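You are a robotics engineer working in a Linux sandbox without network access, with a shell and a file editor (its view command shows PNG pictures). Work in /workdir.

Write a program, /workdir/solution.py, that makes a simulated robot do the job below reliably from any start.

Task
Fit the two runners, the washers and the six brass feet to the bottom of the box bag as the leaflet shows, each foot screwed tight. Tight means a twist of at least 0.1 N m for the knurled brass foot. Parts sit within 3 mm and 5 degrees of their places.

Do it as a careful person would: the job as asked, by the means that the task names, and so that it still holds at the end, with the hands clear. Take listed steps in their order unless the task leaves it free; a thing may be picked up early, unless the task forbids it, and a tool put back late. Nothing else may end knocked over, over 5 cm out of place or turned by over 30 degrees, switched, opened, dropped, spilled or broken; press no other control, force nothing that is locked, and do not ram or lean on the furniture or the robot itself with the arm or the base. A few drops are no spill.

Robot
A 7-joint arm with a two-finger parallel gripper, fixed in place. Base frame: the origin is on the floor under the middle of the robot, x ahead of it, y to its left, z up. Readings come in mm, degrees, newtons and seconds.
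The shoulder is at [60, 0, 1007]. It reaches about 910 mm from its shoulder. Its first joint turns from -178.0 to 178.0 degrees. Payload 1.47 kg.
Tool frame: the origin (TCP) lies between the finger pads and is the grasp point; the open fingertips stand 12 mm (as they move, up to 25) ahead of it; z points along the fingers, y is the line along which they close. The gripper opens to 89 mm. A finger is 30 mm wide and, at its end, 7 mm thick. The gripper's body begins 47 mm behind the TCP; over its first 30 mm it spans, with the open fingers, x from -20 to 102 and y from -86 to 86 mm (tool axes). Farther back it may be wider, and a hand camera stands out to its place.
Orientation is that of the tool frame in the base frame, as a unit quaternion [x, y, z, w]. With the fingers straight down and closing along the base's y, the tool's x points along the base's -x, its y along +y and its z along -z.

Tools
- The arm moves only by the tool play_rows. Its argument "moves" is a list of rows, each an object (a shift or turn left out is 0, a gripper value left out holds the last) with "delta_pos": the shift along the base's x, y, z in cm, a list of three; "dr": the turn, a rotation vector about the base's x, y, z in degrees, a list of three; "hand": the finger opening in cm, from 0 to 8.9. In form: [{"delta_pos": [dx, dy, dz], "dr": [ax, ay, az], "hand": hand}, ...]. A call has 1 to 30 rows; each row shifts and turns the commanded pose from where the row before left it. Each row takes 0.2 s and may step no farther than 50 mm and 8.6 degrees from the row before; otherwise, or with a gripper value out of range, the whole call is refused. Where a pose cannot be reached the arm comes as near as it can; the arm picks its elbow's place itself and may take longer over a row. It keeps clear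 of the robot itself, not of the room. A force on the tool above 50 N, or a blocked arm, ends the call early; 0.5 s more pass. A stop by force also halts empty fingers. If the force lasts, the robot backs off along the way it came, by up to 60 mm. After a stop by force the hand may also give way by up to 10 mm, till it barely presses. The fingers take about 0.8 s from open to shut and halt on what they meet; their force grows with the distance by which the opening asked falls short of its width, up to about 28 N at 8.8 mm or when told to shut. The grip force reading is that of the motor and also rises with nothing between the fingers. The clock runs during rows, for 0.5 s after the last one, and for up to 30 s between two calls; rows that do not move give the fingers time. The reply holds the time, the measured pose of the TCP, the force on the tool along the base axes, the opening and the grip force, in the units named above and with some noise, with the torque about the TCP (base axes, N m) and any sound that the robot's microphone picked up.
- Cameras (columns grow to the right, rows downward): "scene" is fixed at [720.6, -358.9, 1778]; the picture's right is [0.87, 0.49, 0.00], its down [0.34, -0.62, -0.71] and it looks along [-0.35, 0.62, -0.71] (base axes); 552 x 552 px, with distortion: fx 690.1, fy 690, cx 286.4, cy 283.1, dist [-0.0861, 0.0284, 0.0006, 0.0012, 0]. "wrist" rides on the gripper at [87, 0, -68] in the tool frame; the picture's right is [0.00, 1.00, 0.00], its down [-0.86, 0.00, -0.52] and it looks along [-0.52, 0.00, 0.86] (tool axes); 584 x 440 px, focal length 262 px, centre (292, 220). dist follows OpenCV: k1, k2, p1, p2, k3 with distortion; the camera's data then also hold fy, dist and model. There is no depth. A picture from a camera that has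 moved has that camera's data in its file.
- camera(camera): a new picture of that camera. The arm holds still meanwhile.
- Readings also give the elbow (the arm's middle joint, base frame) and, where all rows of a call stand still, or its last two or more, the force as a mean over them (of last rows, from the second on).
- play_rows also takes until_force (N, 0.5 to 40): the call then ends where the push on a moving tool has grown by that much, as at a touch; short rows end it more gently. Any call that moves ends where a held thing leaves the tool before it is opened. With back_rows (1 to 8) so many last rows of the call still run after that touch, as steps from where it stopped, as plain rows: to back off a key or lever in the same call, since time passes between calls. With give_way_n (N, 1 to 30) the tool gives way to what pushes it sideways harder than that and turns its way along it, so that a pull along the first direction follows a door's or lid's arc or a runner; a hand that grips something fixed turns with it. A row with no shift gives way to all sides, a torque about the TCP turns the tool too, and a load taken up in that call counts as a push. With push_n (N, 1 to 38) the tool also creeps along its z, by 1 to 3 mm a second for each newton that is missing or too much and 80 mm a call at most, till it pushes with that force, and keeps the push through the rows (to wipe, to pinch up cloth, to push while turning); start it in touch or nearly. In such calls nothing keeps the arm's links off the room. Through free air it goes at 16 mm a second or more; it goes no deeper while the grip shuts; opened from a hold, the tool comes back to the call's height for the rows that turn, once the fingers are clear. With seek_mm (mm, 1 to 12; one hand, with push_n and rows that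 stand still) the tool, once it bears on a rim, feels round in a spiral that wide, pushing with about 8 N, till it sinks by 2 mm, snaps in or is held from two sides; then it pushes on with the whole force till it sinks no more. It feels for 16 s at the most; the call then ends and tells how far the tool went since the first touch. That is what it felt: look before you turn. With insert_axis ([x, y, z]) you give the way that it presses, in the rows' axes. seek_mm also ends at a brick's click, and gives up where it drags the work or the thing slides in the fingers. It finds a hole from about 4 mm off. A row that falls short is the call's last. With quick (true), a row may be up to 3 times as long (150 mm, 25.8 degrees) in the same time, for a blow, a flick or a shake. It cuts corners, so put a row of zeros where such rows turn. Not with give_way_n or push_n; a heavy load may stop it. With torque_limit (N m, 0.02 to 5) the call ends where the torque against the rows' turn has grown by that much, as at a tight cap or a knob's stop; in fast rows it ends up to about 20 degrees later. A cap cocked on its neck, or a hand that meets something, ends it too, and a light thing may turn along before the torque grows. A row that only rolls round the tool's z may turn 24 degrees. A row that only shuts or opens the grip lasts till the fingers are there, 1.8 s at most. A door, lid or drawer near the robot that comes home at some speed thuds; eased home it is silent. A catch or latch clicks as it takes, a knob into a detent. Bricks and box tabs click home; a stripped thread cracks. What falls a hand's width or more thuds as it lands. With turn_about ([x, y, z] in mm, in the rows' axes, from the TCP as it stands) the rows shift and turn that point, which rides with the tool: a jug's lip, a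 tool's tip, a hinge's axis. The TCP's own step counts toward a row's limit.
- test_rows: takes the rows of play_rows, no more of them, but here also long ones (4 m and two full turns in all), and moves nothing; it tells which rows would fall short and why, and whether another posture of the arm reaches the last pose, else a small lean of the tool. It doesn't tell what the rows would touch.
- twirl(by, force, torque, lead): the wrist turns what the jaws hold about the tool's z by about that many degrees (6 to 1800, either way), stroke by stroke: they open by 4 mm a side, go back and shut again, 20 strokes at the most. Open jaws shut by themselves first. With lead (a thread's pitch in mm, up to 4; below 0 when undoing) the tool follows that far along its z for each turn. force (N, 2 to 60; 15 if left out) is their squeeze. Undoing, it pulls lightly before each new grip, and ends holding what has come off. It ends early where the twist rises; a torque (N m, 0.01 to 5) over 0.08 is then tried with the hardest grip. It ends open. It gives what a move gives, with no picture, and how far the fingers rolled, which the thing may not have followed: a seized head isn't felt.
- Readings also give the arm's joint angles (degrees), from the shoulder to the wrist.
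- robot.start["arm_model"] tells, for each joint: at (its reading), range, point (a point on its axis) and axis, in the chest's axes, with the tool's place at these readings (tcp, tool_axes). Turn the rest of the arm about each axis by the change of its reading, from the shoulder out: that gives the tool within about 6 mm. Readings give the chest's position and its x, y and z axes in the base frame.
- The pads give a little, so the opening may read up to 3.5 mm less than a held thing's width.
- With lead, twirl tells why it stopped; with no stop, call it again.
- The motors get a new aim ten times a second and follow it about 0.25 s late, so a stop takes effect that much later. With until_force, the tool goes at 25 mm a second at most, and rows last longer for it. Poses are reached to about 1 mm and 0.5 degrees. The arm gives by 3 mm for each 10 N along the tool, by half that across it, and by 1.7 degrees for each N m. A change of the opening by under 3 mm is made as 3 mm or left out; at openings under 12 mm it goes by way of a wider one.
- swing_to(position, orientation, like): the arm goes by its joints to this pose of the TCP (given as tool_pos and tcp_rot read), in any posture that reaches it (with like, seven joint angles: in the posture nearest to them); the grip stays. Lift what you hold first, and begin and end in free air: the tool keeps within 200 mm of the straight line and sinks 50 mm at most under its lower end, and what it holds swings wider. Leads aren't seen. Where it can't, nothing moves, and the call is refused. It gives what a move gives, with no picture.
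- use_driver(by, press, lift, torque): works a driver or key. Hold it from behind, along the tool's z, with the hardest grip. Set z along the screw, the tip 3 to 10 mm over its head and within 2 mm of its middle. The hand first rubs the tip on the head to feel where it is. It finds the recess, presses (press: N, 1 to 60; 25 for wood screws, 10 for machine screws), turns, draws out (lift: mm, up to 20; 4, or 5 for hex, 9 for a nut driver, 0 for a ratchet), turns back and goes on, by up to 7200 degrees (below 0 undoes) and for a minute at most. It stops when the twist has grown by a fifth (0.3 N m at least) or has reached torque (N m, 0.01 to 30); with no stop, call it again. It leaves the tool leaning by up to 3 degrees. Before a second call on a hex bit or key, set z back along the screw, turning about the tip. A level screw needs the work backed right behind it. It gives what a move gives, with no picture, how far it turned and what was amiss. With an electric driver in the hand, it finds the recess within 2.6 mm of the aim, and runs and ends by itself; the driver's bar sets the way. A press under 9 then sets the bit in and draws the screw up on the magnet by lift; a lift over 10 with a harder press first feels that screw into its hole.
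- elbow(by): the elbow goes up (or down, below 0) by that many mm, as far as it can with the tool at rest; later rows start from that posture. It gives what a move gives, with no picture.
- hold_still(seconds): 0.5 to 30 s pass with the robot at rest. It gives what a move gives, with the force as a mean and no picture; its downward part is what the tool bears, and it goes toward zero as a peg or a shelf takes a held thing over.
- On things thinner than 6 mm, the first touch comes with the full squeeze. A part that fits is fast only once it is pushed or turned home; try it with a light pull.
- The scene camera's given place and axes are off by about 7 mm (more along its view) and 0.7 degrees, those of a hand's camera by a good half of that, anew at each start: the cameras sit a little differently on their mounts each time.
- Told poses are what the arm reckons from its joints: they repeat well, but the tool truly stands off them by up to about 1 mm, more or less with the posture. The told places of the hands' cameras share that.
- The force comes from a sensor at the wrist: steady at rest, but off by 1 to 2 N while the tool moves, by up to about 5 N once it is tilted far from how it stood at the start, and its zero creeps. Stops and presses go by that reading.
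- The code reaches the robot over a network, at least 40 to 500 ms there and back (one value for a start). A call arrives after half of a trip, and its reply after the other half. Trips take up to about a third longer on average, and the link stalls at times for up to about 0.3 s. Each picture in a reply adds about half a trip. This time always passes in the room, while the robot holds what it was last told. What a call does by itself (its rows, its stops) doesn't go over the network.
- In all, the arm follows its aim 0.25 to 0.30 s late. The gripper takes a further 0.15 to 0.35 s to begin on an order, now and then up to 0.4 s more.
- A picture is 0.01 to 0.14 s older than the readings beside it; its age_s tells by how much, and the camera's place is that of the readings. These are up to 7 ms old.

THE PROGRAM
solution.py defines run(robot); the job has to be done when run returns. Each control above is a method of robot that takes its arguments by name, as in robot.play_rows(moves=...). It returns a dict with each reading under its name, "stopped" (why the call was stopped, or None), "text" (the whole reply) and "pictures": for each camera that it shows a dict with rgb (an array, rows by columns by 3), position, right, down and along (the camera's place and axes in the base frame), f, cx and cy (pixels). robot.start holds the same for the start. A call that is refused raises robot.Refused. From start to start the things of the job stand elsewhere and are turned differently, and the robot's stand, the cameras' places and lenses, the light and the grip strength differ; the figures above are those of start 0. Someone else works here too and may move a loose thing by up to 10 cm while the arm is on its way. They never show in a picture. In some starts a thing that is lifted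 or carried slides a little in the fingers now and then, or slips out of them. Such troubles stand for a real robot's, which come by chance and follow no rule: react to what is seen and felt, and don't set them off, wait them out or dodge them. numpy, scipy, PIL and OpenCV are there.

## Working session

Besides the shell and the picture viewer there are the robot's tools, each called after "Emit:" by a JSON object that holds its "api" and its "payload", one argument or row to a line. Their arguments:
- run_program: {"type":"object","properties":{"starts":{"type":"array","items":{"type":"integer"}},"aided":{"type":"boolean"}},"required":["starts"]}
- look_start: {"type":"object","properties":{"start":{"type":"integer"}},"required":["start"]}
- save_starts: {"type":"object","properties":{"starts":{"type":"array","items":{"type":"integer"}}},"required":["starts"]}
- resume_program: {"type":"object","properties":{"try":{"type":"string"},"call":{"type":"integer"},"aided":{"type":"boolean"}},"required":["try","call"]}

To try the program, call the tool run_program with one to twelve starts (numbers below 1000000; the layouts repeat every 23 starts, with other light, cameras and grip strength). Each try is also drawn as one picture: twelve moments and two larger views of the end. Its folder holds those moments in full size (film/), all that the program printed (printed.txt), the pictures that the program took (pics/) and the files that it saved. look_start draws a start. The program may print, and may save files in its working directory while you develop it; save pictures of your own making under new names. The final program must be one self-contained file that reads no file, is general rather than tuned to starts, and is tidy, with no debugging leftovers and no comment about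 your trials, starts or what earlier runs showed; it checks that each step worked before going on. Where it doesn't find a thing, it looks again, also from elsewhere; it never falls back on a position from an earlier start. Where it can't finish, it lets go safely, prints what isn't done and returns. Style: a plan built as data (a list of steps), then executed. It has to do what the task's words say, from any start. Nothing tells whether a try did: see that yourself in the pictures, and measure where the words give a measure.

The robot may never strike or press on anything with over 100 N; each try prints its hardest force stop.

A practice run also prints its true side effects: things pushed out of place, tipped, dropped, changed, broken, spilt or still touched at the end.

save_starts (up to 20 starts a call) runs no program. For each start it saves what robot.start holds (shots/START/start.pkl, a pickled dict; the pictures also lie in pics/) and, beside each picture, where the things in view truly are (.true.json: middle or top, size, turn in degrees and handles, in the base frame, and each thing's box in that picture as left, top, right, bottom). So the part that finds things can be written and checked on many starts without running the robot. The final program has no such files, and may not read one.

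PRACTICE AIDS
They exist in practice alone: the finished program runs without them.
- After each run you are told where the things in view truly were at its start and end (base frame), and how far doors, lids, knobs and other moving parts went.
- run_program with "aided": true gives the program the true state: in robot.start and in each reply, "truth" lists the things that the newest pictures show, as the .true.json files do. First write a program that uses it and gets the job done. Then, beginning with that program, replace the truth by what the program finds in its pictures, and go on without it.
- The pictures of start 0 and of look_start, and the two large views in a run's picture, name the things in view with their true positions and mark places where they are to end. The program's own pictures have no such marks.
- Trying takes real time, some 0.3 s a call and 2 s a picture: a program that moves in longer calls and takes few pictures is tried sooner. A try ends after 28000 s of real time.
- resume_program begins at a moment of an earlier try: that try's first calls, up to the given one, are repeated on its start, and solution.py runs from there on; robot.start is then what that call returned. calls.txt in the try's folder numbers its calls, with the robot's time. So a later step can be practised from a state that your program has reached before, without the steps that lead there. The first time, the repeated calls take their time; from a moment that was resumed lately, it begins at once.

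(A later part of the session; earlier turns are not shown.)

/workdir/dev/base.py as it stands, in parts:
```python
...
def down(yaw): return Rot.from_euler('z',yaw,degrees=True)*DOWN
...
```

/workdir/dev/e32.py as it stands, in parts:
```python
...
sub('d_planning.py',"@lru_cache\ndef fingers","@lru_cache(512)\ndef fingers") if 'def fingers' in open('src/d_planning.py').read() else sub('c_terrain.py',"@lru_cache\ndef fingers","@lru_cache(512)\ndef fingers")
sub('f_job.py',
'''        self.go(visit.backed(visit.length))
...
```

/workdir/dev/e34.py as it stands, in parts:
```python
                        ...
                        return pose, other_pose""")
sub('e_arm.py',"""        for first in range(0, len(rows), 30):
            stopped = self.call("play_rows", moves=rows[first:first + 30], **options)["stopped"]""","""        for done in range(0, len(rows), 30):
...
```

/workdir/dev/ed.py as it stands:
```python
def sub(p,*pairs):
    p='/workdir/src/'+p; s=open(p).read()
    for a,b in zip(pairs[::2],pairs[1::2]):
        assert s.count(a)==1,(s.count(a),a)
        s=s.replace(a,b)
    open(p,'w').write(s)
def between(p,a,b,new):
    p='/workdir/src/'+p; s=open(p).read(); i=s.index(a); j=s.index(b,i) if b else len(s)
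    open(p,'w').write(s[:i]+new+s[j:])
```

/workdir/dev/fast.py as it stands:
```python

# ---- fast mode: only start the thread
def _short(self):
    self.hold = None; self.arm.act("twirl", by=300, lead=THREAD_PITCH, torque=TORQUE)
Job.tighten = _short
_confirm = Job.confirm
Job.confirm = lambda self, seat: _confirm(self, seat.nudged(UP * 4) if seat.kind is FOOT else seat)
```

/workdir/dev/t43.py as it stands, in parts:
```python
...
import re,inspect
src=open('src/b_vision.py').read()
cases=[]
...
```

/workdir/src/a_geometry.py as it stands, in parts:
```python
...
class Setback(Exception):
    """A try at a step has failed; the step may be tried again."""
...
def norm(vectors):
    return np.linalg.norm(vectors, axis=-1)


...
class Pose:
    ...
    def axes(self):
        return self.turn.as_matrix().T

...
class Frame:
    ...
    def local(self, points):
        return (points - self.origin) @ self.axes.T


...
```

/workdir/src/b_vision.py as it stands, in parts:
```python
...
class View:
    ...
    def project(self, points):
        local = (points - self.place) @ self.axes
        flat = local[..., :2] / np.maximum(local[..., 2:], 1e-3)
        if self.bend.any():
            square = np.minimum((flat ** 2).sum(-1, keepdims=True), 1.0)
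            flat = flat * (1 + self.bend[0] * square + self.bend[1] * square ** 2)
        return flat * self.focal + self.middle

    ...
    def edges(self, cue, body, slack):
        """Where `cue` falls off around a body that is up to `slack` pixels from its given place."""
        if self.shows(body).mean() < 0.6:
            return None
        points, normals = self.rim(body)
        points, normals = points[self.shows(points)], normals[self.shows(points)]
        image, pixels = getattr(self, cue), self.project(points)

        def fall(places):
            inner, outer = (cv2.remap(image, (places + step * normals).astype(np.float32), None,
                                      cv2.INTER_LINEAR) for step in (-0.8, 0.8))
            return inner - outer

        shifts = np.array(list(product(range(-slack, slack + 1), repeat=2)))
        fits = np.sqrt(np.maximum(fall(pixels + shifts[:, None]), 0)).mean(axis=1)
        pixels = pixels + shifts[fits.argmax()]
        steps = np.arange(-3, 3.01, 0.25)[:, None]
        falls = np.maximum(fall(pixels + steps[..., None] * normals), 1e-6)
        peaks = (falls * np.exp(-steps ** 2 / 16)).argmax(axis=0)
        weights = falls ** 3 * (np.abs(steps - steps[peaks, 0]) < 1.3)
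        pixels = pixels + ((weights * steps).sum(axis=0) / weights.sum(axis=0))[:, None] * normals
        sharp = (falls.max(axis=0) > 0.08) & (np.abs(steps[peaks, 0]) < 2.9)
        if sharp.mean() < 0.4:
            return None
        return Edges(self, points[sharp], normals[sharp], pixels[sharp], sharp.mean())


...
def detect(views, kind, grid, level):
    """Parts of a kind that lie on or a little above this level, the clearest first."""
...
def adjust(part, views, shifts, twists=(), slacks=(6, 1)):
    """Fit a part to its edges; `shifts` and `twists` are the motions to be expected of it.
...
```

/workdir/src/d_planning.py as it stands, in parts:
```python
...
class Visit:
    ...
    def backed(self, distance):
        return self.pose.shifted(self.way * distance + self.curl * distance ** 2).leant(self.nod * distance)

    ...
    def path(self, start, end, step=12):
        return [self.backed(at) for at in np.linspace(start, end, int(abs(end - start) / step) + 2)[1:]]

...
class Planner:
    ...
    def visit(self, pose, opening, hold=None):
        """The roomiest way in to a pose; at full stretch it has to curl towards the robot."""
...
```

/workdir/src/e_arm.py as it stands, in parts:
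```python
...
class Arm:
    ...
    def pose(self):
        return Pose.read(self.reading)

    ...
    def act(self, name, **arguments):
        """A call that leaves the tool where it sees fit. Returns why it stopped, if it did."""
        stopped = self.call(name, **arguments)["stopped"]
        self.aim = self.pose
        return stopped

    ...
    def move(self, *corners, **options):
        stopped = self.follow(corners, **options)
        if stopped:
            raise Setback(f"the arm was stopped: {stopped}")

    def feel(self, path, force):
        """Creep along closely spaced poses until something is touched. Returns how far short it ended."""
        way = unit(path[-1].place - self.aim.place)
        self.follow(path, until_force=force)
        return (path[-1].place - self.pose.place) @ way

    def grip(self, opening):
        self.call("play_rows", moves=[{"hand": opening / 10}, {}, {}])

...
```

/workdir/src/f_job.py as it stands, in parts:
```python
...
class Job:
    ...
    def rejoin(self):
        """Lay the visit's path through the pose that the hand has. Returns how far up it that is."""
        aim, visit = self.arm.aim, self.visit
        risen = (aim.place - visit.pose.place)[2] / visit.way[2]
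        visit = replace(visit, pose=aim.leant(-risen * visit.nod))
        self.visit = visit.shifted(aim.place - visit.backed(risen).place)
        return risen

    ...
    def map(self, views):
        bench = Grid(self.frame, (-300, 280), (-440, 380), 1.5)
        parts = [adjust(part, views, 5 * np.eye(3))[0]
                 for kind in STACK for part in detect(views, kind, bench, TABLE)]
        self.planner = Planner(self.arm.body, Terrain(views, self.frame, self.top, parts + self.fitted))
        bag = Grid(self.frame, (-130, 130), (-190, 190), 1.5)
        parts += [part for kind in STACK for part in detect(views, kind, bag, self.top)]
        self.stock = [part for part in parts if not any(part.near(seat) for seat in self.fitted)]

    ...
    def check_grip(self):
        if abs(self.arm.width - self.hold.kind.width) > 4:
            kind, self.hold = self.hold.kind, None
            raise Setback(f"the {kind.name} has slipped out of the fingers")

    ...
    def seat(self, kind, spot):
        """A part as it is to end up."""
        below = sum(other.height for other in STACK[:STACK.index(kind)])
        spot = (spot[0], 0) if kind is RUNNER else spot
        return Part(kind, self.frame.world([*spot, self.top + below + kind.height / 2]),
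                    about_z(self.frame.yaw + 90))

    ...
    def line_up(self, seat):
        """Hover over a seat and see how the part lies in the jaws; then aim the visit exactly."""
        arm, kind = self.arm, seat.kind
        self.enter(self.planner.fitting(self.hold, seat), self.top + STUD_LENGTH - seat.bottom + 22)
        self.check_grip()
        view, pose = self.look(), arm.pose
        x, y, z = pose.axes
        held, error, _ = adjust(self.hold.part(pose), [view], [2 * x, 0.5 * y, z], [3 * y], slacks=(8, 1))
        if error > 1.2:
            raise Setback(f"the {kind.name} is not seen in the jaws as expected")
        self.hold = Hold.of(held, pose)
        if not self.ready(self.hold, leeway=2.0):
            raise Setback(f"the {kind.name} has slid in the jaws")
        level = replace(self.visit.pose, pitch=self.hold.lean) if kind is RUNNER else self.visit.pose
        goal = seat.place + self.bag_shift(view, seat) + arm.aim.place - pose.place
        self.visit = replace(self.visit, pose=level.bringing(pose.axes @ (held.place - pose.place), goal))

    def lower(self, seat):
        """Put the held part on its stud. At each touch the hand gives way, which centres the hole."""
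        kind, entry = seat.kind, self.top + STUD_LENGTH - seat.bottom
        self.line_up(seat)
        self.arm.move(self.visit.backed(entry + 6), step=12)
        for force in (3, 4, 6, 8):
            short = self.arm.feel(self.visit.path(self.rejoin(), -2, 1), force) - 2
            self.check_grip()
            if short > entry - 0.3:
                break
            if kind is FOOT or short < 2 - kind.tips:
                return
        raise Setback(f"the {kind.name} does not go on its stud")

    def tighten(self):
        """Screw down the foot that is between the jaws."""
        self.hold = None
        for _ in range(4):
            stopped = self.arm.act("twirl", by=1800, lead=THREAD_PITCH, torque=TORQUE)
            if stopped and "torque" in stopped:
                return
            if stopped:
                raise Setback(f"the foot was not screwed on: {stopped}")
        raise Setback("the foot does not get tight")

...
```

```bash
cd /workdir && cat > /tmp/e4.py <<'EOF'
import sys; sys.path.insert(0,'dev')
from ed import *
sub('b_vision.py',
'''        image, pixels = getattr(self, cue), self.project(points)
''','''        image, pixels = getattr(self, cue), self.project(points)
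        softness = 1.3 if norm(body - self.place).mean() < 135 else 0.8
''',
'''for step in (-0.8, 0.8))''','''for step in (-softness, softness))''')
sub('e_arm.py',
'''    def grip(self, opening):
''','''    def settle(self):
        """Press down lightly and give way to the sides, so that a stud centres the hole that is on it."""
        return self.act("play_rows", moves=[{}] * 14, push_n=3, give_way_n=1.5, insert_axis=[0, 0, -1])

    def screw(self):
        """Turn to the right under a light push, as far as the wrist goes in one grip."""
        rows = int(np.clip((165 - self.reading["joint angles"][6]) / 20, 1, 8))
        return self.act("play_rows", moves=[{"dr": (20 * self.aim.axes[2]).tolist()}] * rows + [{}] * 3, push_n=2)

    def tug(self):
        """Pull up lightly and ease off again. Returns whether the hand was held down."""
        height, pushes = self.pose.place[2], self.reading["ft_force"][2]
        self.act("play_rows", moves=[{"delta_pos": [0, 0, 0.05]}] * 4 + [{}] * 3)
        held = self.pose.place[2] - height < 0.7 and self.reading["ft_force"][2] < pushes - 2.5
        self.act("play_rows", moves=[{"delta_pos": [0, 0, -0.05]}] * 4 + [{}] * 2)
        return held

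    def grip(self, opening):
''')
sub('f_job.py',
'''[2 * x, 0.5 * y, z], [3 * y], slacks=(8, 1))''','''[2 * x, 0.5 * y, z], [1.5 * y], slacks=(8, 1))''',
'''        parts = [adjust(part, views, 5 * np.eye(3))[0]
                 for kind in STACK for part in detect(views, kind, bench, TABLE)]
''','''        parts = [adjust(part, views, 5 * np.eye(3))[0] for kind in STACK for part in detect(views, kind, bench, TABLE)
                 if (np.abs(self.frame.local(part.place)[:2]) > CRADLE_HALF).any()]
''')
between('f_job.py','    def lower(self','    def tighten','''    def lower(self, seat):
        """Put the held part on its stud, as far as it goes without force."""
        kind, entry = seat.kind, self.top + STUD_LENGTH - seat.bottom
        self.line_up(seat)
        self.arm.move(self.visit.backed(entry + 6), step=12)
        self.arm.feel(self.visit.path(entry + 6, -2, 1), 3)
        if self.rejoin() < entry - 0.3:
            self.arm.settle()
        self.check_grip()
        if self.rejoin() > (entry - 0.3 if kind is FOOT else 2.5 - kind.tips):
            raise Setback(f"the {kind.name} does not go on its stud")
        if kind is FOOT and (self.arm.screw() or not self.arm.tug()):
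            raise Setback("the foot has not caught the thread")

''')
EOF
python3 /tmp/e4.py; ./build.sh; cat dev/fast.py >> solution.py; python3 dev/t16.py 022_start5 2>&1 | tail -20; cat dev/t32.py dev/t33.py
```

```text
Traceback (most recent call last):
  File "/workdir/dev/t16.py", line 29, in <module>
    pl.lookouts(p); v=pl.grasp(p,[]); h=Hold.of(p,v.pose); out.append(desc(pl,p,v));
    ~~~~~~~~~~~^^^
TypeError: Planner.lookouts() missing 1 required positional argument: 'tries'
exec(open('dev/off.py').read())
L=Log(sys.argv[1]); pl,PP,V=survey(L,0); xy=eval(sys.argv[2]); p=min(PP,key=lambda p:norm(pl.frame.local(p.place)[:2]-xy)); p=replace(p,place=pl.frame.world([*xy,746.75]))
ter=pl.terrain; ter.take(p)
i,j=ter.grid.cells(p.place); np.set_printoptions(linewidth=250)
print('   y ',ter.grid.y[0,j-30:j+31:4].astype(int))
for a in range(i+45,i-22,-4): print(f'{ter.grid.x[a,0]:5.0f}',(ter.height[a,j-30:j+31:4]-740).astype(int))
for o in eval(sys.argv[3]):
    pose=pl.finger_pose(p,pl.frame.yaw+o[0],*o[1:]); op=18+o[4]+o[5]
    print(o,why(pl,p,pose,op),f'grip {pl.grip_cost(p,pose):.1f} visit {pl.visit(pose,op).room:.1f} shut {pl.room([pose],18,Hold.of(p,pose)):.1f}')
exec(open('dev/off.py').read())
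from scipy.optimize import differential_evolution as de
L=Log(sys.argv[1]); pl,PP,V=survey(L,0); xy=eval(sys.argv[2]); p=min(PP,key=lambda p:norm(pl.frame.local(p.place)[:2]-xy)); p=replace(p,place=pl.frame.world([*xy,746.75]))
pl.terrain.take(p); body=pl.body
def f(o,show=False):
    pose=pl.finger_pose(p,pl.frame.yaw+o[0],*o[1:]); op=round(18+o[4]+o[5]); sl=body.slack(pose)
    r=min(pl.room([pose],op),pl.room([pose],18,Hold.of(p,pose))+2); g=pl.grip_cost(p,pose)
    if show: print(np.round(o,1),why(pl,p,pose,op),f'grip {g:.1f} visit {pl.visit(pose,op).room:.1f}',flush=True)
    return -min(r,sl-1)+(0 if g<np.inf else 8+0.2*abs(o[2]))
for lo,hi in ((0,90),(-90,0),(90,180),(-180,-90)):
    r=de(f,[(lo,hi),(-30,50),(-20,20),(-12,12),(3,35),(3,35)],maxiter=60,popsize=12,seed=1,polish=False,tol=0.001); f(r.x,True)
```

```bash
cd /workdir && sed -i 's/pl.lookouts(p)/pl.lookouts(p,0)/' dev/t16.py && (python3 dev/t16.py 022_start5 2>&1 | tail -20 | cut -c1-220) && python3 dev/t32.py 022_start5 "(109,79)" "[(0,0,0,0,6,6),(90,0,0,0,6,6)]" && python3 dev/t33.py 022_start5 "(109,79)"
```

```text
t5 runner [-125.  -29.] t0 yaw86 p0 r-18 o38 s-0 x-0 z22 room12 sl206 | +regrip 1s
t5 foot [108.  80.] t0 FAIL the foot cannot be reached where it lies 45s
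   y  [ 20  28  36  44  52  60  68  76  84  92 100 108 116 124 132 140]
  198 [40 40 40 48 48 48 48 56 56 56 64 64 64 64 72 72]
  190 [24 24 32 32 32 32 40 40 40 48 48 48 48 56 56 56]
  182 [ 8 16 16 16 16 24 24 24 32 32 32 32 40 40 40 40]
  174 [ 0  0  0  0  8  8  8 16 16 16 16 24 24 24 24 32]
  166 [ 0  0  0  0  0  0  0  0  0  0  8  8  8  8 16 16]
  158 [0 0 0 0 0 0 0 0 0 0 0 0 0 0 0 0]
  150 [0 0 0 0 0 0 0 0 0 0 0 0 0 0 0 0]
  142 [0 0 0 0 0 0 0 0 0 0 0 0 0 0 0 0]
  134 [0 0 0 0 0 0 0 0 0 0 0 0 0 0 0 0]
  126 [0 0 0 0 0 0 0 0 0 0 0 0 0 0 0 0]
  118 [0 0 0 0 0 0 0 0 0 0 0 0 0 0 0 0]
  110 [0 0 0 0 0 0 0 0 0 0 0 0 0 0 0 0]
  102 [0 0 0 0 0 0 0 0 0 0 0 0 0 0 0 0]
   94 [0 0 0 0 0 0 0 0 0 0 0 0 0 0 0 0]
   86 [0 0 0 0 0 8 0 0 0 0 0 0 0 0 0 0]
   78 [62 62 62 62 62 62 62 62 62 62 62 62 62 62 62  0]
   70 [62 62 62 62 62 62 62 62 62 62 62 62 62 62 62  0]
(0, 0, 0, 0, 6, 6) room -12.5 at [ 52.5  94.  845.5] tool [-56.5 -15.  -78. ] reach False slack -37 bend 78 grip 2.0 visit -inf shut -12.5
(90, 0, 0, 0, 6, 6) room -20.5 at [ 62.5  72.  798.8] tool [ -7.  -46.5 -31.3] reach False slack -37 bend 78 grip 2.0 visit -inf shut -14.5
[ 44.5  15.3   4.7 -11.9   4.6  33.3] room -4.8 at [ 58.4 108.6 817.9] tool [ -8.1 -76.7 -45.5] reach False slack -3 bend 65 grip 4.7 visit -inf
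[-20.1  16.8  -3.1 -12.   34.9   3.4] room -9.8 at [ 49.1 107.7 830.8] tool [-51.   14.8 -78.2] reach False slack -9 bend 66 grip 4.7 visit -inf
[150.7 -10.1  -5.    9.6   3.2  33.4] room -8.3 at [ 56.7  55.2 862. ] tool [  22.9  -50.7 -102.9] reach False slack -7 bend 66 grip 3.3 visit -inf
[-121.2  -14.2   -1.8   11.3   31.6    3.2] room -13.4 at [ 51.6  98.1 813.4] tool [  8.   75.4 -45. ] reach False slack -12 bend 67 grip 4.0 visit -inf
```

Emit:
{"api": "run_program", "payload": {
  "starts": [7,10,15,9,13,17,4,6,8,16,21,22],
  "aided": true
}}

```text
start 7: the program ran to its end; ended at 785 s after 367 calls; force stops 0; side effects: feet foot1 is still touched; picture: runs/027_start7/film.png
truly, at the start (base frame, mm): tan leather runner middle [453.0, 257.0, 759.0], turned -83.0 degrees; tan leather runner middle [508.0, 264.0, 759.0], turned -83.0 degrees; black washer middle [549.0, 420.0, 758.0], turned -90.0 degrees; black washer middle [609.0, 420.0, 758.0], turned -90.0 degrees; black washer middle [669.0, 420.0, 758.0], turned -90.0 degrees; black washer middle [535.0, 37.0, 758.0], turned -90.0 degrees; black washer middle [595.0, 38.0, 758.0], turned -90.0 degrees; black washer middle [655.0, 38.0, 758.0], turned -90.0 degrees; knurled brass foot middle [445.0, 398.0, 747.0], turned -114.0 degrees; knurled brass foot middle [760.0, 434.0, 747.0], turned 3.0 degrees; knurled brass foot middle [732.0, 518.0, 747.0], turned -55.0 degrees; knurled brass foot middle [752.0, 3.0, 747.0], turned 87.0 degrees; knurled brass foot middle [749.0, 71.0, 747.0], turned -114.0 degrees; knurled brass foot middle [556.0, -77.0, 747.0], turned 74.0 degrees; red tint bottle middle [484.0, -144.0, 782.0], turned -94.0 degrees; brown polish jar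 middle [484.0, -222.0, 766.0], turned -95.0 degrees
truly, at the end (base frame, mm): tan leather runner middle [692.0, 223.0, 881.0], turned -88.0 degrees; tan leather runner middle [619.0, 220.0, 879.0], turned -88.0 degrees; black washer middle [615.0, 304.0, 876.0], turned -90.0 degrees; black washer middle [621.0, 136.0, 893.0], turned -89.0 degrees; black washer middle [689.0, 307.0, 878.0], turned -77.0 degrees; black washer middle [618.0, 220.0, 885.0], turned -62.0 degrees; black washer middle [692.0, 157.0, 893.0], turned -116.0 degrees; black washer middle [692.0, 223.0, 887.0], turned -12.0 degrees; knurled brass foot middle [445.0, 398.0, 747.0], turned -114.0 degrees; knurled brass foot middle [654.0, 183.0, 886.0], turned -36.0 degrees; knurled brass foot middle [732.0, 518.0, 747.0], turned -55.0 degrees; knurled brass foot middle [689.0, 309.0, 891.0], turned 95.0 degrees; knurled brass foot middle [749.0, 71.0, 747.0], turned -114.0 degrees; knurled brass foot middle [692.0, 224.0, 899.0], turned -81.0 degrees; upturned box bag middle [654.0, 216.0, 829.0], turned -88.0 degrees; leaflet middle [885.0, 147.0, 873.0], turned -89.0 degrees
screw on the far middle foot: the foot has moved
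screw on the far middle foot: the foot has slid in the jaws
screw on the far right foot: the foot has not caught the thread
screw on the far right foot: the stud is not where it was
screw on the far right foot: the stud is not where it was
screw on the far right foot: the stud is not where it was
screw on the far right foot: the stud is not where it was
screw on the far right foot: the stud is not where it was
withdraw the hand: the arm was stopped: it fell short
withdraw the hand: the arm was stopped: it fell short
withdraw the hand: the arm was stopped: it fell short
withdraw the hand: the arm was stopped: it fell short
withdraw the hand: the arm was stopped: it fell short
withdraw the hand: the arm was stopped: it fell short
Not done: screw on the far right foot; screw on the near left foot; screw on the near middle foot; screw on the near right foot; withdraw the hand

start 10: the program ran to its end; ended at 661 s after 314 calls; force stops 0; side effects: none; picture: runs/027_start10/film.png
truly, at the start (base frame, mm): tan leather runner middle [216.0, 441.0, 759.0], turned -32.0 degrees; tan leather runner middle [246.0, 488.0, 759.0], turned -32.0 degrees; black washer middle [126.0, 650.0, 758.0], turned -45.0 degrees; black washer middle [169.0, 692.0, 758.0], turned -45.0 degrees; black washer middle [211.0, 735.0, 758.0], turned -45.0 degrees; black washer middle [395.0, 370.0, 758.0], turned -43.0 degrees; black washer middle [435.0, 415.0, 758.0], turned -43.0 degrees; black washer middle [476.0, 459.0, 758.0], turned -43.0 degrees; knurled brass foot middle [111.0, 795.0, 747.0], turned 175.0 degrees; knurled brass foot middle [143.0, 589.0, 747.0], turned 108.0 degrees; knurled brass foot middle [35.0, 668.0, 747.0], turned 160.0 degrees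; knurled brass foot middle [362.0, 270.0, 747.0], turned 147.0 degrees; knurled brass foot middle [507.0, 380.0, 755.0], turned -32.0 degrees; knurled brass foot middle [564.0, 372.0, 747.0], turned -31.0 degrees; red tint bottle middle [479.0, 205.0, 782.0], turned -49.0 degrees; brown polish jar middle [535.0, 150.0, 766.0], turned -50.0 degrees
truly, at the end (base frame, mm): tan leather runner middle [376.0, 623.0, 888.0], turned -45.0 degrees; tan leather runner middle [324.0, 573.0, 871.0], turned -45.0 degrees; black washer middle [435.0, 562.0, 894.0], turned -82.0 degrees; black washer middle [324.0, 572.0, 877.0], turned -44.0 degrees; black washer middle [384.0, 512.0, 877.0], turned -47.0 degrees; black washer middle [264.0, 632.0, 877.0], turned -5.0 degrees; black washer middle [375.0, 623.0, 894.0], turned -8.0 degrees; black washer middle [315.0, 683.0, 894.0], turned 57.0 degrees; knurled brass foot middle [111.0, 795.0, 747.0], turned 175.0 degrees; knurled brass foot middle [369.0, 556.0, 882.0], turned 64.0 degrees; knurled brass foot middle [35.0, 668.0, 747.0], turned 160.0 degrees; knurled brass foot middle [313.0, 681.0, 906.0], turned 83.0 degrees; knurled brass foot middle [373.0, 621.0, 907.0], turned -112.0 degrees; knurled brass foot middle [564.0, 372.0, 747.0], turned -31.0 degrees; runner rest middle [231.0, 464.0, 747.0], turned -32.0 degrees; upturned box bag middle [357.0, 605.0, 829.0], turned -45.0 degrees
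put on the near right washer: the washer is not where it was seen
screw on the far middle foot: the foot has not caught the thread
screw on the far middle foot: the arm was stopped: it fell short
screw on the far middle foot: the arm was stopped: stopped in row 13: the held thing left the tool; the commanded pose is now the measured one
screw on the far middle foot: the arm was stopped: it fell short
screw on the far middle foot: the arm was stopped: it fell short
screw on the far middle foot: the arm was stopped: it fell short
withdraw the hand: the arm was stopped: it fell short
Not done: screw on the far middle foot; screw on the far right foot; screw on the near left foot; screw on the near middle foot; screw on the near right foot

start 15: the program ran to its end; ended at 1246 s after 527 calls; force stops 0; side effects: none; picture: runs/027_start15/film.png
truly, at the start (base frame, mm): tan leather runner middle [251.0, 420.0, 759.0], turned -50.0 degrees; tan leather runner middle [294.0, 456.0, 759.0], turned -50.0 degrees; black washer middle [137.0, 622.0, 758.0], turned -44.0 degrees; black washer middle [179.0, 666.0, 758.0], turned -44.0 degrees; black washer middle [220.0, 709.0, 758.0], turned -44.0 degrees; black washer middle [403.0, 238.0, 758.0], turned -14.0 degrees; black washer middle [418.0, 296.0, 758.0], turned -14.0 degrees; black washer middle [432.0, 354.0, 758.0], turned -14.0 degrees; knurled brass foot middle [175.0, 553.0, 747.0], turned -75.0 degrees; knurled brass foot middle [41.0, 571.0, 747.0], turned 54.0 degrees; knurled brass foot middle [331.0, 789.0, 747.0], turned 162.0 degrees; knurled brass foot middle [517.0, 607.0, 747.0], turned 119.0 degrees; knurled brass foot middle [215.0, 378.0, 747.0], turned 53.0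 degrees; knurled brass foot middle [456.0, 662.0, 747.0], turned 83.0 degrees
truly, at the end (base frame, mm): tan leather runner middle [399.0, 577.0, 867.0], turned -45.0 degrees; tan leather runner middle [347.0, 526.0, 867.0], turned -45.0 degrees; black washer middle [287.0, 585.0, 873.0], turned -57.0 degrees; black washer middle [400.0, 577.0, 873.0], turned -54.0 degrees; black washer middle [340.0, 637.0, 873.0], turned -30.0 degrees; black washer middle [407.0, 465.0, 873.0], turned 16.0 degrees; black washer middle [347.0, 526.0, 873.0], turned -2.0 degrees; black washer middle [459.0, 516.0, 873.0], turned -20.0 degrees; knurled brass foot middle [459.0, 517.0, 885.0], turned -180.0 degrees; knurled brass foot middle [407.0, 465.0, 885.0], turned -148.0 degrees; knurled brass foot middle [347.0, 525.0, 885.0], turned 46.0 degrees; knurled brass foot middle [399.0, 577.0, 885.0], turned -5.0 degrees; knurled brass foot middle [340.0, 638.0, 885.0], turned -73.0 degrees; knurled brass foot middle [287.0, 585.0, 885.0], turned -27.0 degrees; runner rest middle [273.0, 438.0, 747.0], turned -50.0 degrees; upturned box bag middle [371.0, 549.0, 816.0], turned -45.0 degrees
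put on the near right washer: the washer is not where it was seen
put on the near right washer: no loose washer is seen
screw on the near left foot: the foot has moved
screw on the near right foot: the arm was stopped: stopped in row 8: the held thing left the tool; the commanded pose is now the measured one
The job is done.

start 9: the program ran to its end; ended at 1041 s after 392 calls; force stops 0; side effects: none; picture: runs/027_start9/film.png
truly, at the start (base frame, mm): tan leather runner middle [279.0, 152.0, 759.0], turned -90.0 degrees; tan leather runner middle [335.0, 152.0, 759.0], turned -90.0 degrees; black washer middle [326.0, 395.0, 758.0], turned -88.0 degrees; black washer middle [386.0, 398.0, 758.0], turned -88.0 degrees; black washer middle [446.0, 400.0, 758.0], turned -88.0 degrees; black washer middle [383.0, -17.0, 758.0], turned -89.0 degrees; black washer middle [443.0, -16.0, 758.0], turned -89.0 degrees; black washer middle [503.0, -16.0, 758.0], turned -89.0 degrees; knurled brass foot middle [220.0, 224.0, 747.0], turned -155.0 degrees; knurled brass foot middle [576.0, 462.0, 747.0], turned 51.0 degrees; knurled brass foot middle [282.0, 311.0, 747.0], turned -19.0 degrees; knurled brass foot middle [433.0, -129.0, 747.0], turned -142.0 degrees; knurled brass foot middle [556.0, -28.0, 747.0], turned -74.0 degrees; knurled brass foot middle [313.0, -52.0, 747.0], turned 112.0 degrees; upturned box bag middle [451.0, 175.0, 816.0], turned -90.0 degrees; fittings board middle [385.0, 425.0, 751.0], turned -88.0 degrees
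truly, at the end (base frame, mm): tan leather runner middle [491.0, 176.0, 867.0], turned -90.0 degrees; tan leather runner middle [416.0, 175.0, 867.0], turned -90.0 degrees; black washer middle [490.0, 261.0, 873.0], turned -130.0 degrees; black washer middle [491.0, 175.0, 873.0], turned -129.0 degrees; black washer middle [417.0, 90.0, 873.0], turned -114.0 degrees; black washer middle [491.0, 91.0, 873.0], turned -55.0 degrees; black washer middle [417.0, 260.0, 873.0], turned -39.0 degrees; black washer middle [417.0, 175.0, 873.0], turned -42.0 degrees; knurled brass foot middle [491.0, 175.0, 885.0], turned 60.0 degrees; knurled brass foot middle [417.0, 90.0, 885.0], turned 58.0 degrees; knurled brass foot middle [416.0, 260.0, 885.0], turned -128.0 degrees; knurled brass foot middle [491.0, 90.0, 885.0], turned -122.0 degrees; knurled brass foot middle [490.0, 260.0, 885.0], turned -142.0 degrees; knurled brass foot middle [417.0, 175.0, 885.0], turned 58.0 degrees; upturned box bag middle [451.0, 175.0, 816.0], turned -90.0 degrees; runner rest middle [307.0, 152.0, 747.0], turned -90.0 degrees
The job is done.

start 13: the program ran to its end; ended at 1458 s after 601 calls; force stops 0; side effects: none; picture: runs/027_start13/film.png
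truly, at the start (base frame, mm): tan leather runner middle [234.0, 332.0, 759.0], turned -36.0 degrees; tan leather runner middle [267.0, 377.0, 759.0], turned -36.0 degrees; black washer middle [162.0, 544.0, 758.0], turned -45.0 degrees; black washer middle [204.0, 586.0, 758.0], turned -45.0 degrees; black washer middle [247.0, 629.0, 758.0], turned -45.0 degrees; black washer middle [458.0, 296.0, 758.0], turned -69.0 degrees; black washer middle [514.0, 317.0, 758.0], turned -69.0 degrees; black washer middle [570.0, 339.0, 758.0], turned -69.0 degrees; knurled brass foot middle [292.0, 674.0, 747.0], turned -44.0 degrees; knurled brass foot middle [92.0, 528.0, 747.0], turned -97.0 degrees; knurled brass foot middle [215.0, 539.0, 747.0], turned 50.0 degrees; knurled brass foot middle [542.0, 229.0, 749.0], turned 30.0 degrees; knurled brass foot middle [590.0, 441.0, 747.0], turned 22.0 degrees; knurled brass foot middle [423.0, 163.0, 747.0], turned -120.0 degrees; runner rest middle [251.0, 355.0, 747.0], turned -36.0 degrees; fittings board middle [185.0, 605.0, 751.0], turned -45.0 degrees
truly, at the end (base frame, mm): tan leather runner middle [400.0, 508.0, 867.0], turned -45.0 degrees; tan leather runner middle [348.0, 454.0, 867.0], turned -45.0 degrees; black washer middle [400.0, 507.0, 873.0], turned -56.0 degrees; black washer middle [460.0, 448.0, 873.0], turned -73.0 degrees; black washer middle [408.0, 394.0, 873.0], turned -65.0 degrees; knurled brass foot middle [400.0, 507.0, 885.0], turned 175.0 degrees; knurled brass foot middle [460.0, 447.0, 886.0], turned 179.0 degrees; knurled brass foot middle [408.0, 395.0, 885.0], turned -116.0 degrees; knurled brass foot middle [348.0, 455.0, 885.0], turned 177.0 degrees; upturned box bag middle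 [372.0, 479.0, 816.0], turned -45.0 degrees; runner rest middle [251.0, 355.0, 747.0], turned -36.0 degrees; fittings board middle [529.0, 287.0, 751.0], turned -70.0 degrees; fittings board middle [180.0, 597.0, 751.0], turned -46.0 degrees; red tint bottle middle [515.0, 99.0, 782.0], turned -49.0 degrees; black tint bottle middle [571.0, 155.0, 782.0], turned -25.0 degrees
put on the near right washer: the washer does not go on its stud
put on the near right washer: the washer does not go on its stud
screw on the far left foot: the arm was stopped: stopped in row 5: the held thing left the tool; the commanded pose is now the measured one
screw on the far left foot: the jaws shut to 0 mm instead of on the foot
screw on the near left foot: the arm was stopped: stopped in row 6: the held thing left the tool; the commanded pose is now the measured one
screw on the near right foot: the jaws shut to 0 mm instead of on the foot
screw on the near right foot: the arm was stopped: it fell short
screw on the near right foot: the foot is not where it was seen
screw on the near right foot: the foot is not where it was seen
The job is done.

start 17: the program ran to its end; ended at 1338 s after 556 calls; force stops 0; side effects: none; picture: runs/027_start17/film.png
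truly, at the start (base frame, mm): tan leather runner middle [294.0, 373.0, 759.0], turned -49.0 degrees; tan leather runner middle [336.0, 410.0, 759.0], turned -49.0 degrees; black washer middle [223.0, 573.0, 758.0], turned -29.0 degrees; black washer middle [252.0, 626.0, 758.0], turned -29.0 degrees; black washer middle [281.0, 678.0, 758.0], turned -29.0 degrees; black washer middle [462.0, 250.0, 758.0], turned -47.0 degrees; black washer middle [506.0, 291.0, 758.0], turned -47.0 degrees; black washer middle [550.0, 332.0, 758.0], turned -47.0 degrees; knurled brass foot middle [189.0, 495.0, 747.0], turned 5.0 degrees; knurled brass foot middle [269.0, 779.0, 747.0], turned -105.0 degrees; knurled brass foot middle [437.0, 314.0, 747.0], turned 152.0 degrees; knurled brass foot middle [517.0, 159.0, 747.0], turned 30.0 degrees; knurled brass foot middle [626.0, 301.0, 750.0], turned 144.0 degrees; red tint bottle middle [550.0, 135.0, 782.0], turned -49.0 degrees; black tint bottle middle [606.0, 190.0, 782.0], turned -25.0 degrees; fittings board middle [524.0, 271.0, 751.0], turned -47.0 degrees
truly, at the end (base frame, mm): tan leather runner middle [384.0, 490.0, 867.0], turned 135.0 degrees; tan leather runner middle [436.0, 543.0, 867.0], turned 135.0 degrees; black washer middle [436.0, 543.0, 873.0], turned -71.0 degrees; black washer middle [323.0, 551.0, 873.0], turned -50.0 degrees; black washer middle [375.0, 603.0, 873.0], turned -53.0 degrees; black washer middle [383.0, 491.0, 873.0], turned -10.0 degrees; knurled brass foot middle [383.0, 490.0, 885.0], turned 140.0 degrees; knurled brass foot middle [436.0, 543.0, 885.0], turned 139.0 degrees; knurled brass foot middle [376.0, 603.0, 885.0], turned 88.0 degrees; knurled brass foot middle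 [323.0, 551.0, 885.0], turned 52.0 degrees; runner rest middle [315.0, 392.0, 747.0], turned -49.0 degrees; upturned box bag middle [408.0, 515.0, 816.0], turned -45.0 degrees; fittings board middle [536.0, 265.0, 751.0], turned -49.0 degrees; red tint bottle middle [550.0, 135.0, 782.0], turned -49.0 degrees; fittings board middle [228.0, 639.0, 751.0], turned -29.0 degrees; black tint bottle middle [606.0, 190.0, 782.0], turned -25.0 degrees
lay the far runner: the arm was stopped: stopped in row 6: the held thing left the tool; the commanded pose is now the measured one
lay the far runner: the arm was stopped: stopped in row 4: the held thing left the tool; the commanded pose is now the measured one
put on the near left washer: the washer does not go on its stud
put on the near left washer: the washer is not seen in the jaws as expected
put on the near left washer: the washer has slid in the jaws
screw on the near right foot: the arm was stopped: stopped in row 14: the held thing left the tool; the commanded pose is now the measured one
The job is done.

start 4: the program ran to its end; ended at 626 s after 272 calls; force stops 0; side effects: none; picture: runs/027_start4/film.png
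truly, at the start (base frame, mm): tan leather runner middle [445.0, 93.0, 759.0], turned -88.0 degrees; tan leather runner middle [501.0, 95.0, 759.0], turned -88.0 degrees; black washer middle [549.0, 270.0, 758.0], turned -90.0 degrees; black washer middle [609.0, 270.0, 758.0], turned -90.0 degrees; black washer middle [669.0, 270.0, 758.0], turned -90.0 degrees; black washer middle [547.0, -115.0, 758.0], turned -88.0 degrees; black washer middle [607.0, -113.0, 758.0], turned -88.0 degrees; black washer middle [667.0, -112.0, 758.0], turned -88.0 degrees; knurled brass foot middle [568.0, 373.0, 747.0], turned 108.0 degrees; knurled brass foot middle [468.0, 293.0, 747.0], turned -11.0 degrees; knurled brass foot middle [574.0, 220.0, 747.0], turned 64.0 degrees; knurled brass foot middle [461.0, -74.0, 747.0], turned 136.0 degrees; knurled brass foot middle [772.0, -108.0, 747.0], turned -175.0 degrees; knurled brass foot middle [446.0, -171.0, 747.0], turned -53.0 degrees; runner rest middle [473.0, 94.0, 747.0], turned -88.0 degrees; fittings board middle [609.0, 297.0, 751.0], turned -90.0 degrees
truly, at the end (base frame, mm): tan leather runner middle [702.0, 74.0, 887.0], turned -90.0 degrees; tan leather runner middle [629.0, 74.0, 871.0], turned -90.0 degrees; black washer middle [700.0, 159.0, 893.0], turned -99.0 degrees; black washer middle [700.0, 74.0, 893.0], turned -130.0 degrees; black washer middle [628.0, 74.0, 877.0], turned -98.0 degrees; black washer middle [628.0, -11.0, 877.0], turned -69.0 degrees; black washer middle [700.0, -11.0, 893.0], turned -39.0 degrees; knurled brass foot middle [568.0, 373.0, 747.0], turned 108.0 degrees; knurled brass foot middle [698.0, 74.0, 906.0], turned -110.0 degrees; knurled brass foot middle [574.0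, 220.0, 747.0], turned 64.0 degrees; knurled brass foot middle [698.0, 159.0, 905.0], turned 81.0 degrees; knurled brass foot middle [653.0, 32.0, 879.0], turned -159.0 degrees; knurled brass foot middle [446.0, -171.0, 747.0], turned -53.0 degrees; runner rest middle [473.0, 94.0, 747.0], turned -88.0 degrees; upturned box bag middle [674.0, 74.0, 828.0], turned -90.0 degrees; fittings board middle [607.0, -140.0, 751.0], turned -88.0 degrees
screw on the far middle foot: the foot has not caught the thread
screw on the far middle foot: the arm was stopped: it fell short
screw on the far middle foot: the arm was stopped: stopped in row 12: the held thing left the tool; the commanded pose is now the measured one
screw on the far middle foot: the arm was stopped: it fell short
screw on the far middle foot: the arm was stopped: it fell short
screw on the far middle foot: the arm was stopped: it fell short
withdraw the hand: the arm was stopped: it fell short
Not done: screw on the far middle foot; screw on the far right foot; screw on the near left foot; screw on the near middle foot; screw on the near right foot

start 6: the program ran to its end; ended at 264 s after 131 calls; force stops 0; side effects: feet runner0 is still touched; picture: runs/027_start6/film.png
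truly, at the start (base frame, mm): tan leather runner middle [172.0, 349.0, 759.0], turned -45.0 degrees; tan leather runner middle [211.0, 388.0, 759.0], turned -45.0 degrees; black washer middle [97.0, 522.0, 758.0], turned -45.0 degrees; black washer middle [139.0, 564.0, 758.0], turned -45.0 degrees; black washer middle [182.0, 606.0, 758.0], turned -45.0 degrees; black washer middle [390.0, 231.0, 758.0], turned -23.0 degrees; black washer middle [414.0, 286.0, 758.0], turned -23.0 degrees; black washer middle [437.0, 341.0, 758.0], turned -23.0 degrees; knurled brass foot middle [223.0, 746.0, 747.0], turned -173.0 degrees; knurled brass foot middle [58.0, 461.0, 747.0], turned 152.0 degrees; knurled brass foot middle [117.0, 630.0, 755.0], turned 90.0 degrees; knurled brass foot middle [307.0, 219.0, 747.0], turned -121.0 degrees; knurled brass foot middle [182.0, 274.0, 747.0], turned 65.0 degrees; knurled brass foot middle [352.0, 165.0, 747.0], turned -108.0 degrees; red tint bottle middle [444.0, 99.0, 782.0], turned -49.0 degrees; black tint bottle middle [500.0, 155.0, 782.0], turned -25.0 degrees
truly, at the end (base frame, mm): tan leather runner middle [231.0, 338.0, 1009.0], turned -117.0 degrees; tan leather runner middle [330.0, 506.0, 867.0], turned -45.0 degrees; black washer middle [97.0, 522.0, 758.0], turned -45.0 degrees; black washer middle [139.0, 564.0, 758.0], turned -45.0 degrees; black washer middle [182.0, 606.0, 758.0], turned -45.0 degrees; black washer middle [390.0, 231.0, 758.0], turned -23.0 degrees; black washer middle [414.0, 286.0, 758.0], turned -23.0 degrees; black washer middle [437.0, 341.0, 758.0], turned -23.0 degrees; knurled brass foot middle [223.0, 746.0, 747.0], turned -173.0 degrees; knurled brass foot middle [58.0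, 461.0, 747.0], turned 152.0 degrees; knurled brass foot middle [117.0, 630.0, 755.0], turned 90.0 degrees; knurled brass foot middle [307.0, 219.0, 747.0], turned -121.0 degrees; knurled brass foot middle [182.0, 274.0, 747.0], turned 65.0 degrees; knurled brass foot middle [352.0, 165.0, 747.0], turned -108.0 degrees; upturned box bag middle [301.0, 478.0, 816.0], turned -45.0 degrees; runner rest middle [198.0, 372.0, 747.0], turned -40.0 degrees
lay the far runner: the arm was stopped: the held thing left the tool; the commanded pose is now the measured one
lay the near runner: swing_to was refused: it found no way there; nothing moved
lay the near runner: swing_to was refused: it found no way there; nothing moved
lay the near runner: swing_to was refused: it found no way there; nothing moved
lay the near runner: swing_to was refused: it found no way there; nothing moved
lay the near runner: swing_to was refused: it found no way there; nothing moved
lay the near runner: swing_to was refused: it found no way there; nothing moved
withdraw the hand: swing_to was refused: it found no way there; nothing moved
withdraw the hand: swing_to was refused: it found no way there; nothing moved
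withdraw the hand: swing_to was refused: it found no way there; nothing moved
withdraw the hand: swing_to was refused: it found no way there; nothing moved
withdraw the hand: swing_to was refused: it found no way there; nothing moved
withdraw the hand: swing_to was refused: it found no way there; nothing moved
Not done: lay the near runner; put on the far left washer; put on the far middle washer; put on the far right washer; put on the near left washer; put on the near middle washer; put on the near right washer; screw on the far left foot; screw on the far middle foot; screw on the far right foot; screw on the near left foot; screw on the near middle foot; screw on the near right foot; withdraw the hand

start 8: the program ran to its end; ended at 1002 s after 381 calls; force stops 0; side effects: none; picture: runs/027_start8/film.png
truly, at the start (base frame, mm): tan leather runner middle [348.0, 57.0, 759.0], turned -79.0 degrees; tan leather runner middle [403.0, 68.0, 759.0], turned -79.0 degrees; black washer middle [432.0, 303.0, 758.0], turned -100.0 degrees; black washer middle [491.0, 293.0, 758.0], turned -100.0 degrees; black washer middle [550.0, 283.0, 758.0], turned -100.0 degrees; black washer middle [484.0, -155.0, 758.0], turned -93.0 degrees; black washer middle [544.0, -158.0, 758.0], turned -93.0 degrees; black washer middle [604.0, -162.0, 758.0], turned -93.0 degrees; knurled brass foot middle [362.0, 318.0, 747.0], turned 65.0 degrees; knurled brass foot middle [695.0, 366.0, 747.0], turned -48.0 degrees; knurled brass foot middle [437.0, 207.0, 747.0], turned 137.0 degrees; knurled brass foot middle [405.0, -201.0, 747.0], turned 90.0 degrees; knurled brass foot middle [665.0, -128.0, 747.0], turned -144.0 degrees; knurled brass foot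 middle [334.0, -74.0, 747.0], turned 176.0 degrees; black tint bottle middle [463.0, -294.0, 782.0], turned -70.0 degrees; red tint bottle middle [384.0, -294.0, 782.0], turned -94.0 degrees
truly, at the end (base frame, mm): tan leather runner middle [590.0, 75.0, 867.0], turned -90.0 degrees; tan leather runner middle [516.0, 75.0, 867.0], turned -90.0 degrees; black washer middle [590.0, 75.0, 873.0], turned -131.0 degrees; black washer middle [591.0, 161.0, 873.0], turned -114.0 degrees; black washer middle [517.0, 160.0, 873.0], turned -111.0 degrees; black washer middle [516.0, -9.0, 873.0], turned -78.0 degrees; black washer middle [516.0, 75.0, 873.0], turned -63.0 degrees; knurled brass foot middle [517.0, 76.0, 885.0], turned -62.0 degrees; knurled brass foot middle [516.0, -9.0, 885.0], turned -173.0 degrees; knurled brass foot middle [591.0, 160.0, 885.0], turned 33.0 degrees; knurled brass foot middle [591.0, 75.0, 885.0], turned 140.0 degrees; knurled brass foot middle [517.0, 161.0, 885.0], turned 104.0 degrees; upturned box bag middle [551.0, 75.0, 816.0], turned -90.0 degrees; runner rest middle [376.0, 62.0, 747.0], turned -79.0 degrees; fittings board middle [542.0, -185.0, 751.0], turned -93.0 degrees; fittings board middle [496.0, 320.0, 751.0], turned -100.0 degrees
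put on the near left washer: the washer does not go on its stud
The job is done.

start 16: the program ran to its end; ended at 590 s after 299 calls; force stops 0; side effects: feet foot2 is still touched; picture: runs/027_start16/film.png
truly, at the start (base frame, mm): tan leather runner middle [136.0, 384.0, 759.0], turned -45.0 degrees; tan leather runner middle [176.0, 424.0, 759.0], turned -45.0 degrees; black washer middle [45.0, 571.0, 758.0], turned -30.0 degrees; black washer middle [75.0, 623.0, 758.0], turned -30.0 degrees; black washer middle [105.0, 675.0, 758.0], turned -30.0 degrees; black washer middle [332.0, 303.0, 758.0], turned -45.0 degrees; black washer middle [374.0, 346.0, 758.0], turned -45.0 degrees; black washer middle [416.0, 388.0, 758.0], turned -45.0 degrees; knurled brass foot middle [217.0, 711.0, 747.0], turned -106.0 degrees; knurled brass foot middle [24.0, 481.0, 747.0], turned -1.0 degrees; knurled brass foot middle [199.0, 800.0, 747.0], turned 57.0 degrees; knurled brass foot middle [89.0, 373.0, 747.0], turned 154.0 degrees; knurled brass foot middle [402.0, 232.0, 747.0], turned 152.0 degrees; knurled brass foot middle [257.0, 288.0, 747.0], turned 20.0 degrees
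truly, at the end (base frame, mm): tan leather runner middle [294.0, 541.0, 867.0], turned -45.0 degrees; tan leather runner middle [243.0, 489.0, 867.0], turned -45.0 degrees; black washer middle [294.0, 541.0, 873.0], turned -51.0 degrees; black washer middle [234.0, 601.0, 873.0], turned -43.0 degrees; black washer middle [354.0, 481.0, 873.0], turned -52.0 degrees; black washer middle [182.0, 549.0, 873.0], turned -15.0 degrees; black washer middle [242.0, 489.0, 873.0], turned -15.0 degrees; black washer middle [302.0, 430.0, 873.0], turned -30.0 degrees; knurled brass foot middle [217.0, 711.0, 747.0], turned -106.0 degrees; knurled brass foot middle [24.0, 481.0, 747.0], turned -1.0 degrees; knurled brass foot middle [202.0, 352.0, 1006.0], turned 50.0 degrees; knurled brass foot middle [89.0, 373.0, 747.0], turned 154.0 degrees; knurled brass foot middle [402.0, 232.0, 747.0], turned 152.0 degrees; knurled brass foot middle [257.0, 288.0, 747.0], turned 20.0 degrees; upturned box bag middle [266.0, 514.0, 816.0], turned -45.0 degrees; runner rest middle [156.0, 404.0, 747.0], turned -45.0 degrees
put on the far right washer: the washer does not go on its stud
put on the far right washer: the washer does not go on its stud
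put on the far right washer: the washer does not go on its stud
screw on the far left foot: the foot has moved
screw on the far left foot: swing_to was refused: it found no way there; nothing moved
screw on the far left foot: swing_to was refused: it found no way there; nothing moved
screw on the far left foot: swing_to was refused: it found no way there; nothing moved
screw on the far left foot: swing_to was refused: it found no way there; nothing moved
screw on the far left foot: swing_to was refused: it found no way there; nothing moved
withdraw the hand: swing_to was refused: it found no way there; nothing moved
withdraw the hand: swing_to was refused: it found no way there; nothing moved
withdraw the hand: swing_to was refused: it found no way there; nothing moved
withdraw the hand: swing_to was refused: it found no way there; nothing moved
withdraw the hand: swing_to was refused: it found no way there; nothing moved
withdraw the hand: swing_to was refused: it found no way there; nothing moved
Not done: screw on the far left foot; screw on the far middle foot; screw on the far right foot; screw on the near left foot; screw on the near middle foot; screw on the near right foot; withdraw the hand

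start 21: the program ran to its end; ended at 550 s after 267 calls; force stops 0; side effects: none; picture: runs/027_start21/film.png
truly, at the start (base frame, mm): tan leather runner middle [212.0, 368.0, 759.0], turned -55.0 degrees; tan leather runner middle [258.0, 400.0, 759.0], turned -55.0 degrees; black washer middle [162.0, 544.0, 758.0], turned -45.0 degrees; black washer middle [204.0, 586.0, 758.0], turned -45.0 degrees; black washer middle [247.0, 629.0, 758.0], turned -45.0 degrees; black washer middle [397.0, 231.0, 758.0], turned -44.0 degrees; black washer middle [438.0, 275.0, 758.0], turned -44.0 degrees; black washer middle [480.0, 318.0, 758.0], turned -44.0 degrees; knurled brass foot middle [327.0, 664.0, 747.0], turned 168.0 degrees; knurled brass foot middle [294.0, 695.0, 747.0], turned 15.0 degrees; knurled brass foot middle [83.0, 457.0, 747.0], turned 154.0 degrees; knurled brass foot middle [345.0, 290.0, 747.0], turned -92.0 degrees; knurled brass foot middle [575.0, 346.0, 747.0], turned -128.0 degrees; knurled brass foot middle [591.0, 269.0, 747.0], turned 130.0 degrees; red tint bottle middle [515.0, 99.0, 782.0], turned -49.0 degrees; black tint bottle middle [571.0, 155.0, 782.0], turned -25.0 degrees
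truly, at the end (base frame, mm): tan leather runner middle [399.0, 525.0, 870.0], turned -41.0 degrees; tan leather runner middle [349.0, 471.0, 871.0], turned -41.0 degrees; black washer middle [412.0, 415.0, 848.0], turned -70.0 degrees; black washer middle [340.0, 576.0, 904.0], turned -14.0 degrees; black washer middle [460.0, 470.0, 848.0], turned -19.0 degrees; black washer middle [400.0, 523.0, 876.0], turned 4.0 degrees; knurled brass foot middle [294.0, 695.0, 747.0], turned 15.0 degrees; knurled brass foot middle [83.0, 457.0, 747.0], turned 154.0 degrees; knurled brass foot middle [583.0, 450.0, 747.0], turned -118.0 degrees; knurled brass foot middle [575.0, 346.0, 747.0], turned -128.0 degrees; knurled brass foot middle [591.0, 269.0, 747.0], turned 130.0 degrees; upturned box bag middle [359.0, 507.0, 822.0], turned -41.0 degrees; runner rest middle [235.0, 384.0, 747.0], turned -55.0 degrees; fittings board middle [458.0, 256.0, 751.0], turned -43.0 degrees; fittings board middle [185.0, 605.0, 751.0], turned -45.0 degrees; red tint bottle middle [515.0, 99.0, 782.0], turned -49.0 degrees
put on the far left washer: the washer does not go on its stud
screw on the far left foot: the foot has not caught the thread
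screw on the far left foot: the arm was stopped: it fell short
screw on the far left foot: the arm was stopped: it fell short
screw on the far left foot: the foot is not seen in the jaws as expected
screw on the far left foot: the arm was stopped: it fell short
screw on the far left foot: the arm was stopped: it fell short
withdraw the hand: the arm was stopped: it fell short
Not done: screw on the far left foot; screw on the far middle foot; screw on the far right foot; screw on the near left foot; screw on the near middle foot; screw on the near right foot

start 22: the program ran to its end; ended at 753 s after 333 calls; force stops 0; side effects: none; picture: runs/027_start22/film.png
truly, at the start (base frame, mm): tan leather runner middle [323.0, 125.0, 759.0], turned -92.0 degrees; tan leather runner middle [379.0, 123.0, 759.0], turned -92.0 degrees; black washer middle [399.0, 270.0, 758.0], turned -90.0 degrees; black washer middle [459.0, 270.0, 758.0], turned -90.0 degrees; black washer middle [519.0, 270.0, 758.0], turned -90.0 degrees; black washer middle [426.0, -97.0, 758.0], turned -93.0 degrees; black washer middle [486.0, -100.0, 758.0], turned -93.0 degrees; black washer middle [546.0, -104.0, 758.0], turned -93.0 degrees; knurled brass foot middle [454.0, 327.0, 755.0], turned 16.0 degrees; knurled brass foot middle [663.0, 346.0, 747.0], turned -115.0 degrees; knurled brass foot middle [340.0, 264.0, 747.0], turned 56.0 degrees; knurled brass foot middle [343.0, -66.0, 747.0], turned -110.0 degrees; knurled brass foot middle [333.0, -143.0, 747.0], turned 148.0 degrees; knurled brass foot middle [385.0, -215.0, 747.0], turned 130.0 degrees; black tint bottle middle [413.0, -294.0, 782.0], turned -70.0 degrees; blue tint bottle middle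 [492.0, -294.0, 782.0], turned -106.0 degrees
truly, at the end (base frame, mm): tan leather runner middle [541.0, 71.0, 878.0], turned -90.0 degrees; tan leather runner middle [468.0, 71.0, 878.0], turned -90.0 degrees; black washer middle [542.0, 156.0, 876.0], turned -125.0 degrees; black washer middle [468.0, 157.0, 876.0], turned -90.0 degrees; black washer middle [467.0, 72.0, 884.0], turned -102.0 degrees; black washer middle [541.0, 72.0, 884.0], turned -11.0 degrees; black washer middle [541.0, -13.0, 892.0], turned -53.0 degrees; black washer middle [467.0, -12.0, 892.0], turned -50.0 degrees; knurled brass foot middle [541.0, 72.0, 896.0], turned -120.0 degrees; knurled brass foot middle [663.0, 346.0, 747.0], turned -115.0 degrees; knurled brass foot middle [340.0, 264.0, 747.0], turned 56.0 degrees; knurled brass foot middle [503.0, 33.0, 885.0], turned -99.0 degrees; knurled brass foot middle [542.0, 157.0, 888.0], turned 114.0 degrees; knurled brass foot middle [541.0, -12.0, 906.0], turned 143.0 degrees; upturned box bag middle [501.0, 66.0, 827.0], turned -90.0 degrees; runner rest middle [351.0, 124.0, 747.0], turned -92.0 degrees
screw on the far right foot: the foot has not caught the thread
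screw on the far right foot: the stud is not where it was
screw on the far right foot: the stud is not where it was
screw on the far right foot: the arm was stopped: stopped in row 4: the held thing left the tool; the commanded pose is now the measured one
screw on the far right foot: the arm was stopped: it fell short
screw on the far right foot: the arm was stopped: it fell short
Not done: screw on the far right foot; screw on the near left foot; screw on the near middle foot; screw on the near right foot
```

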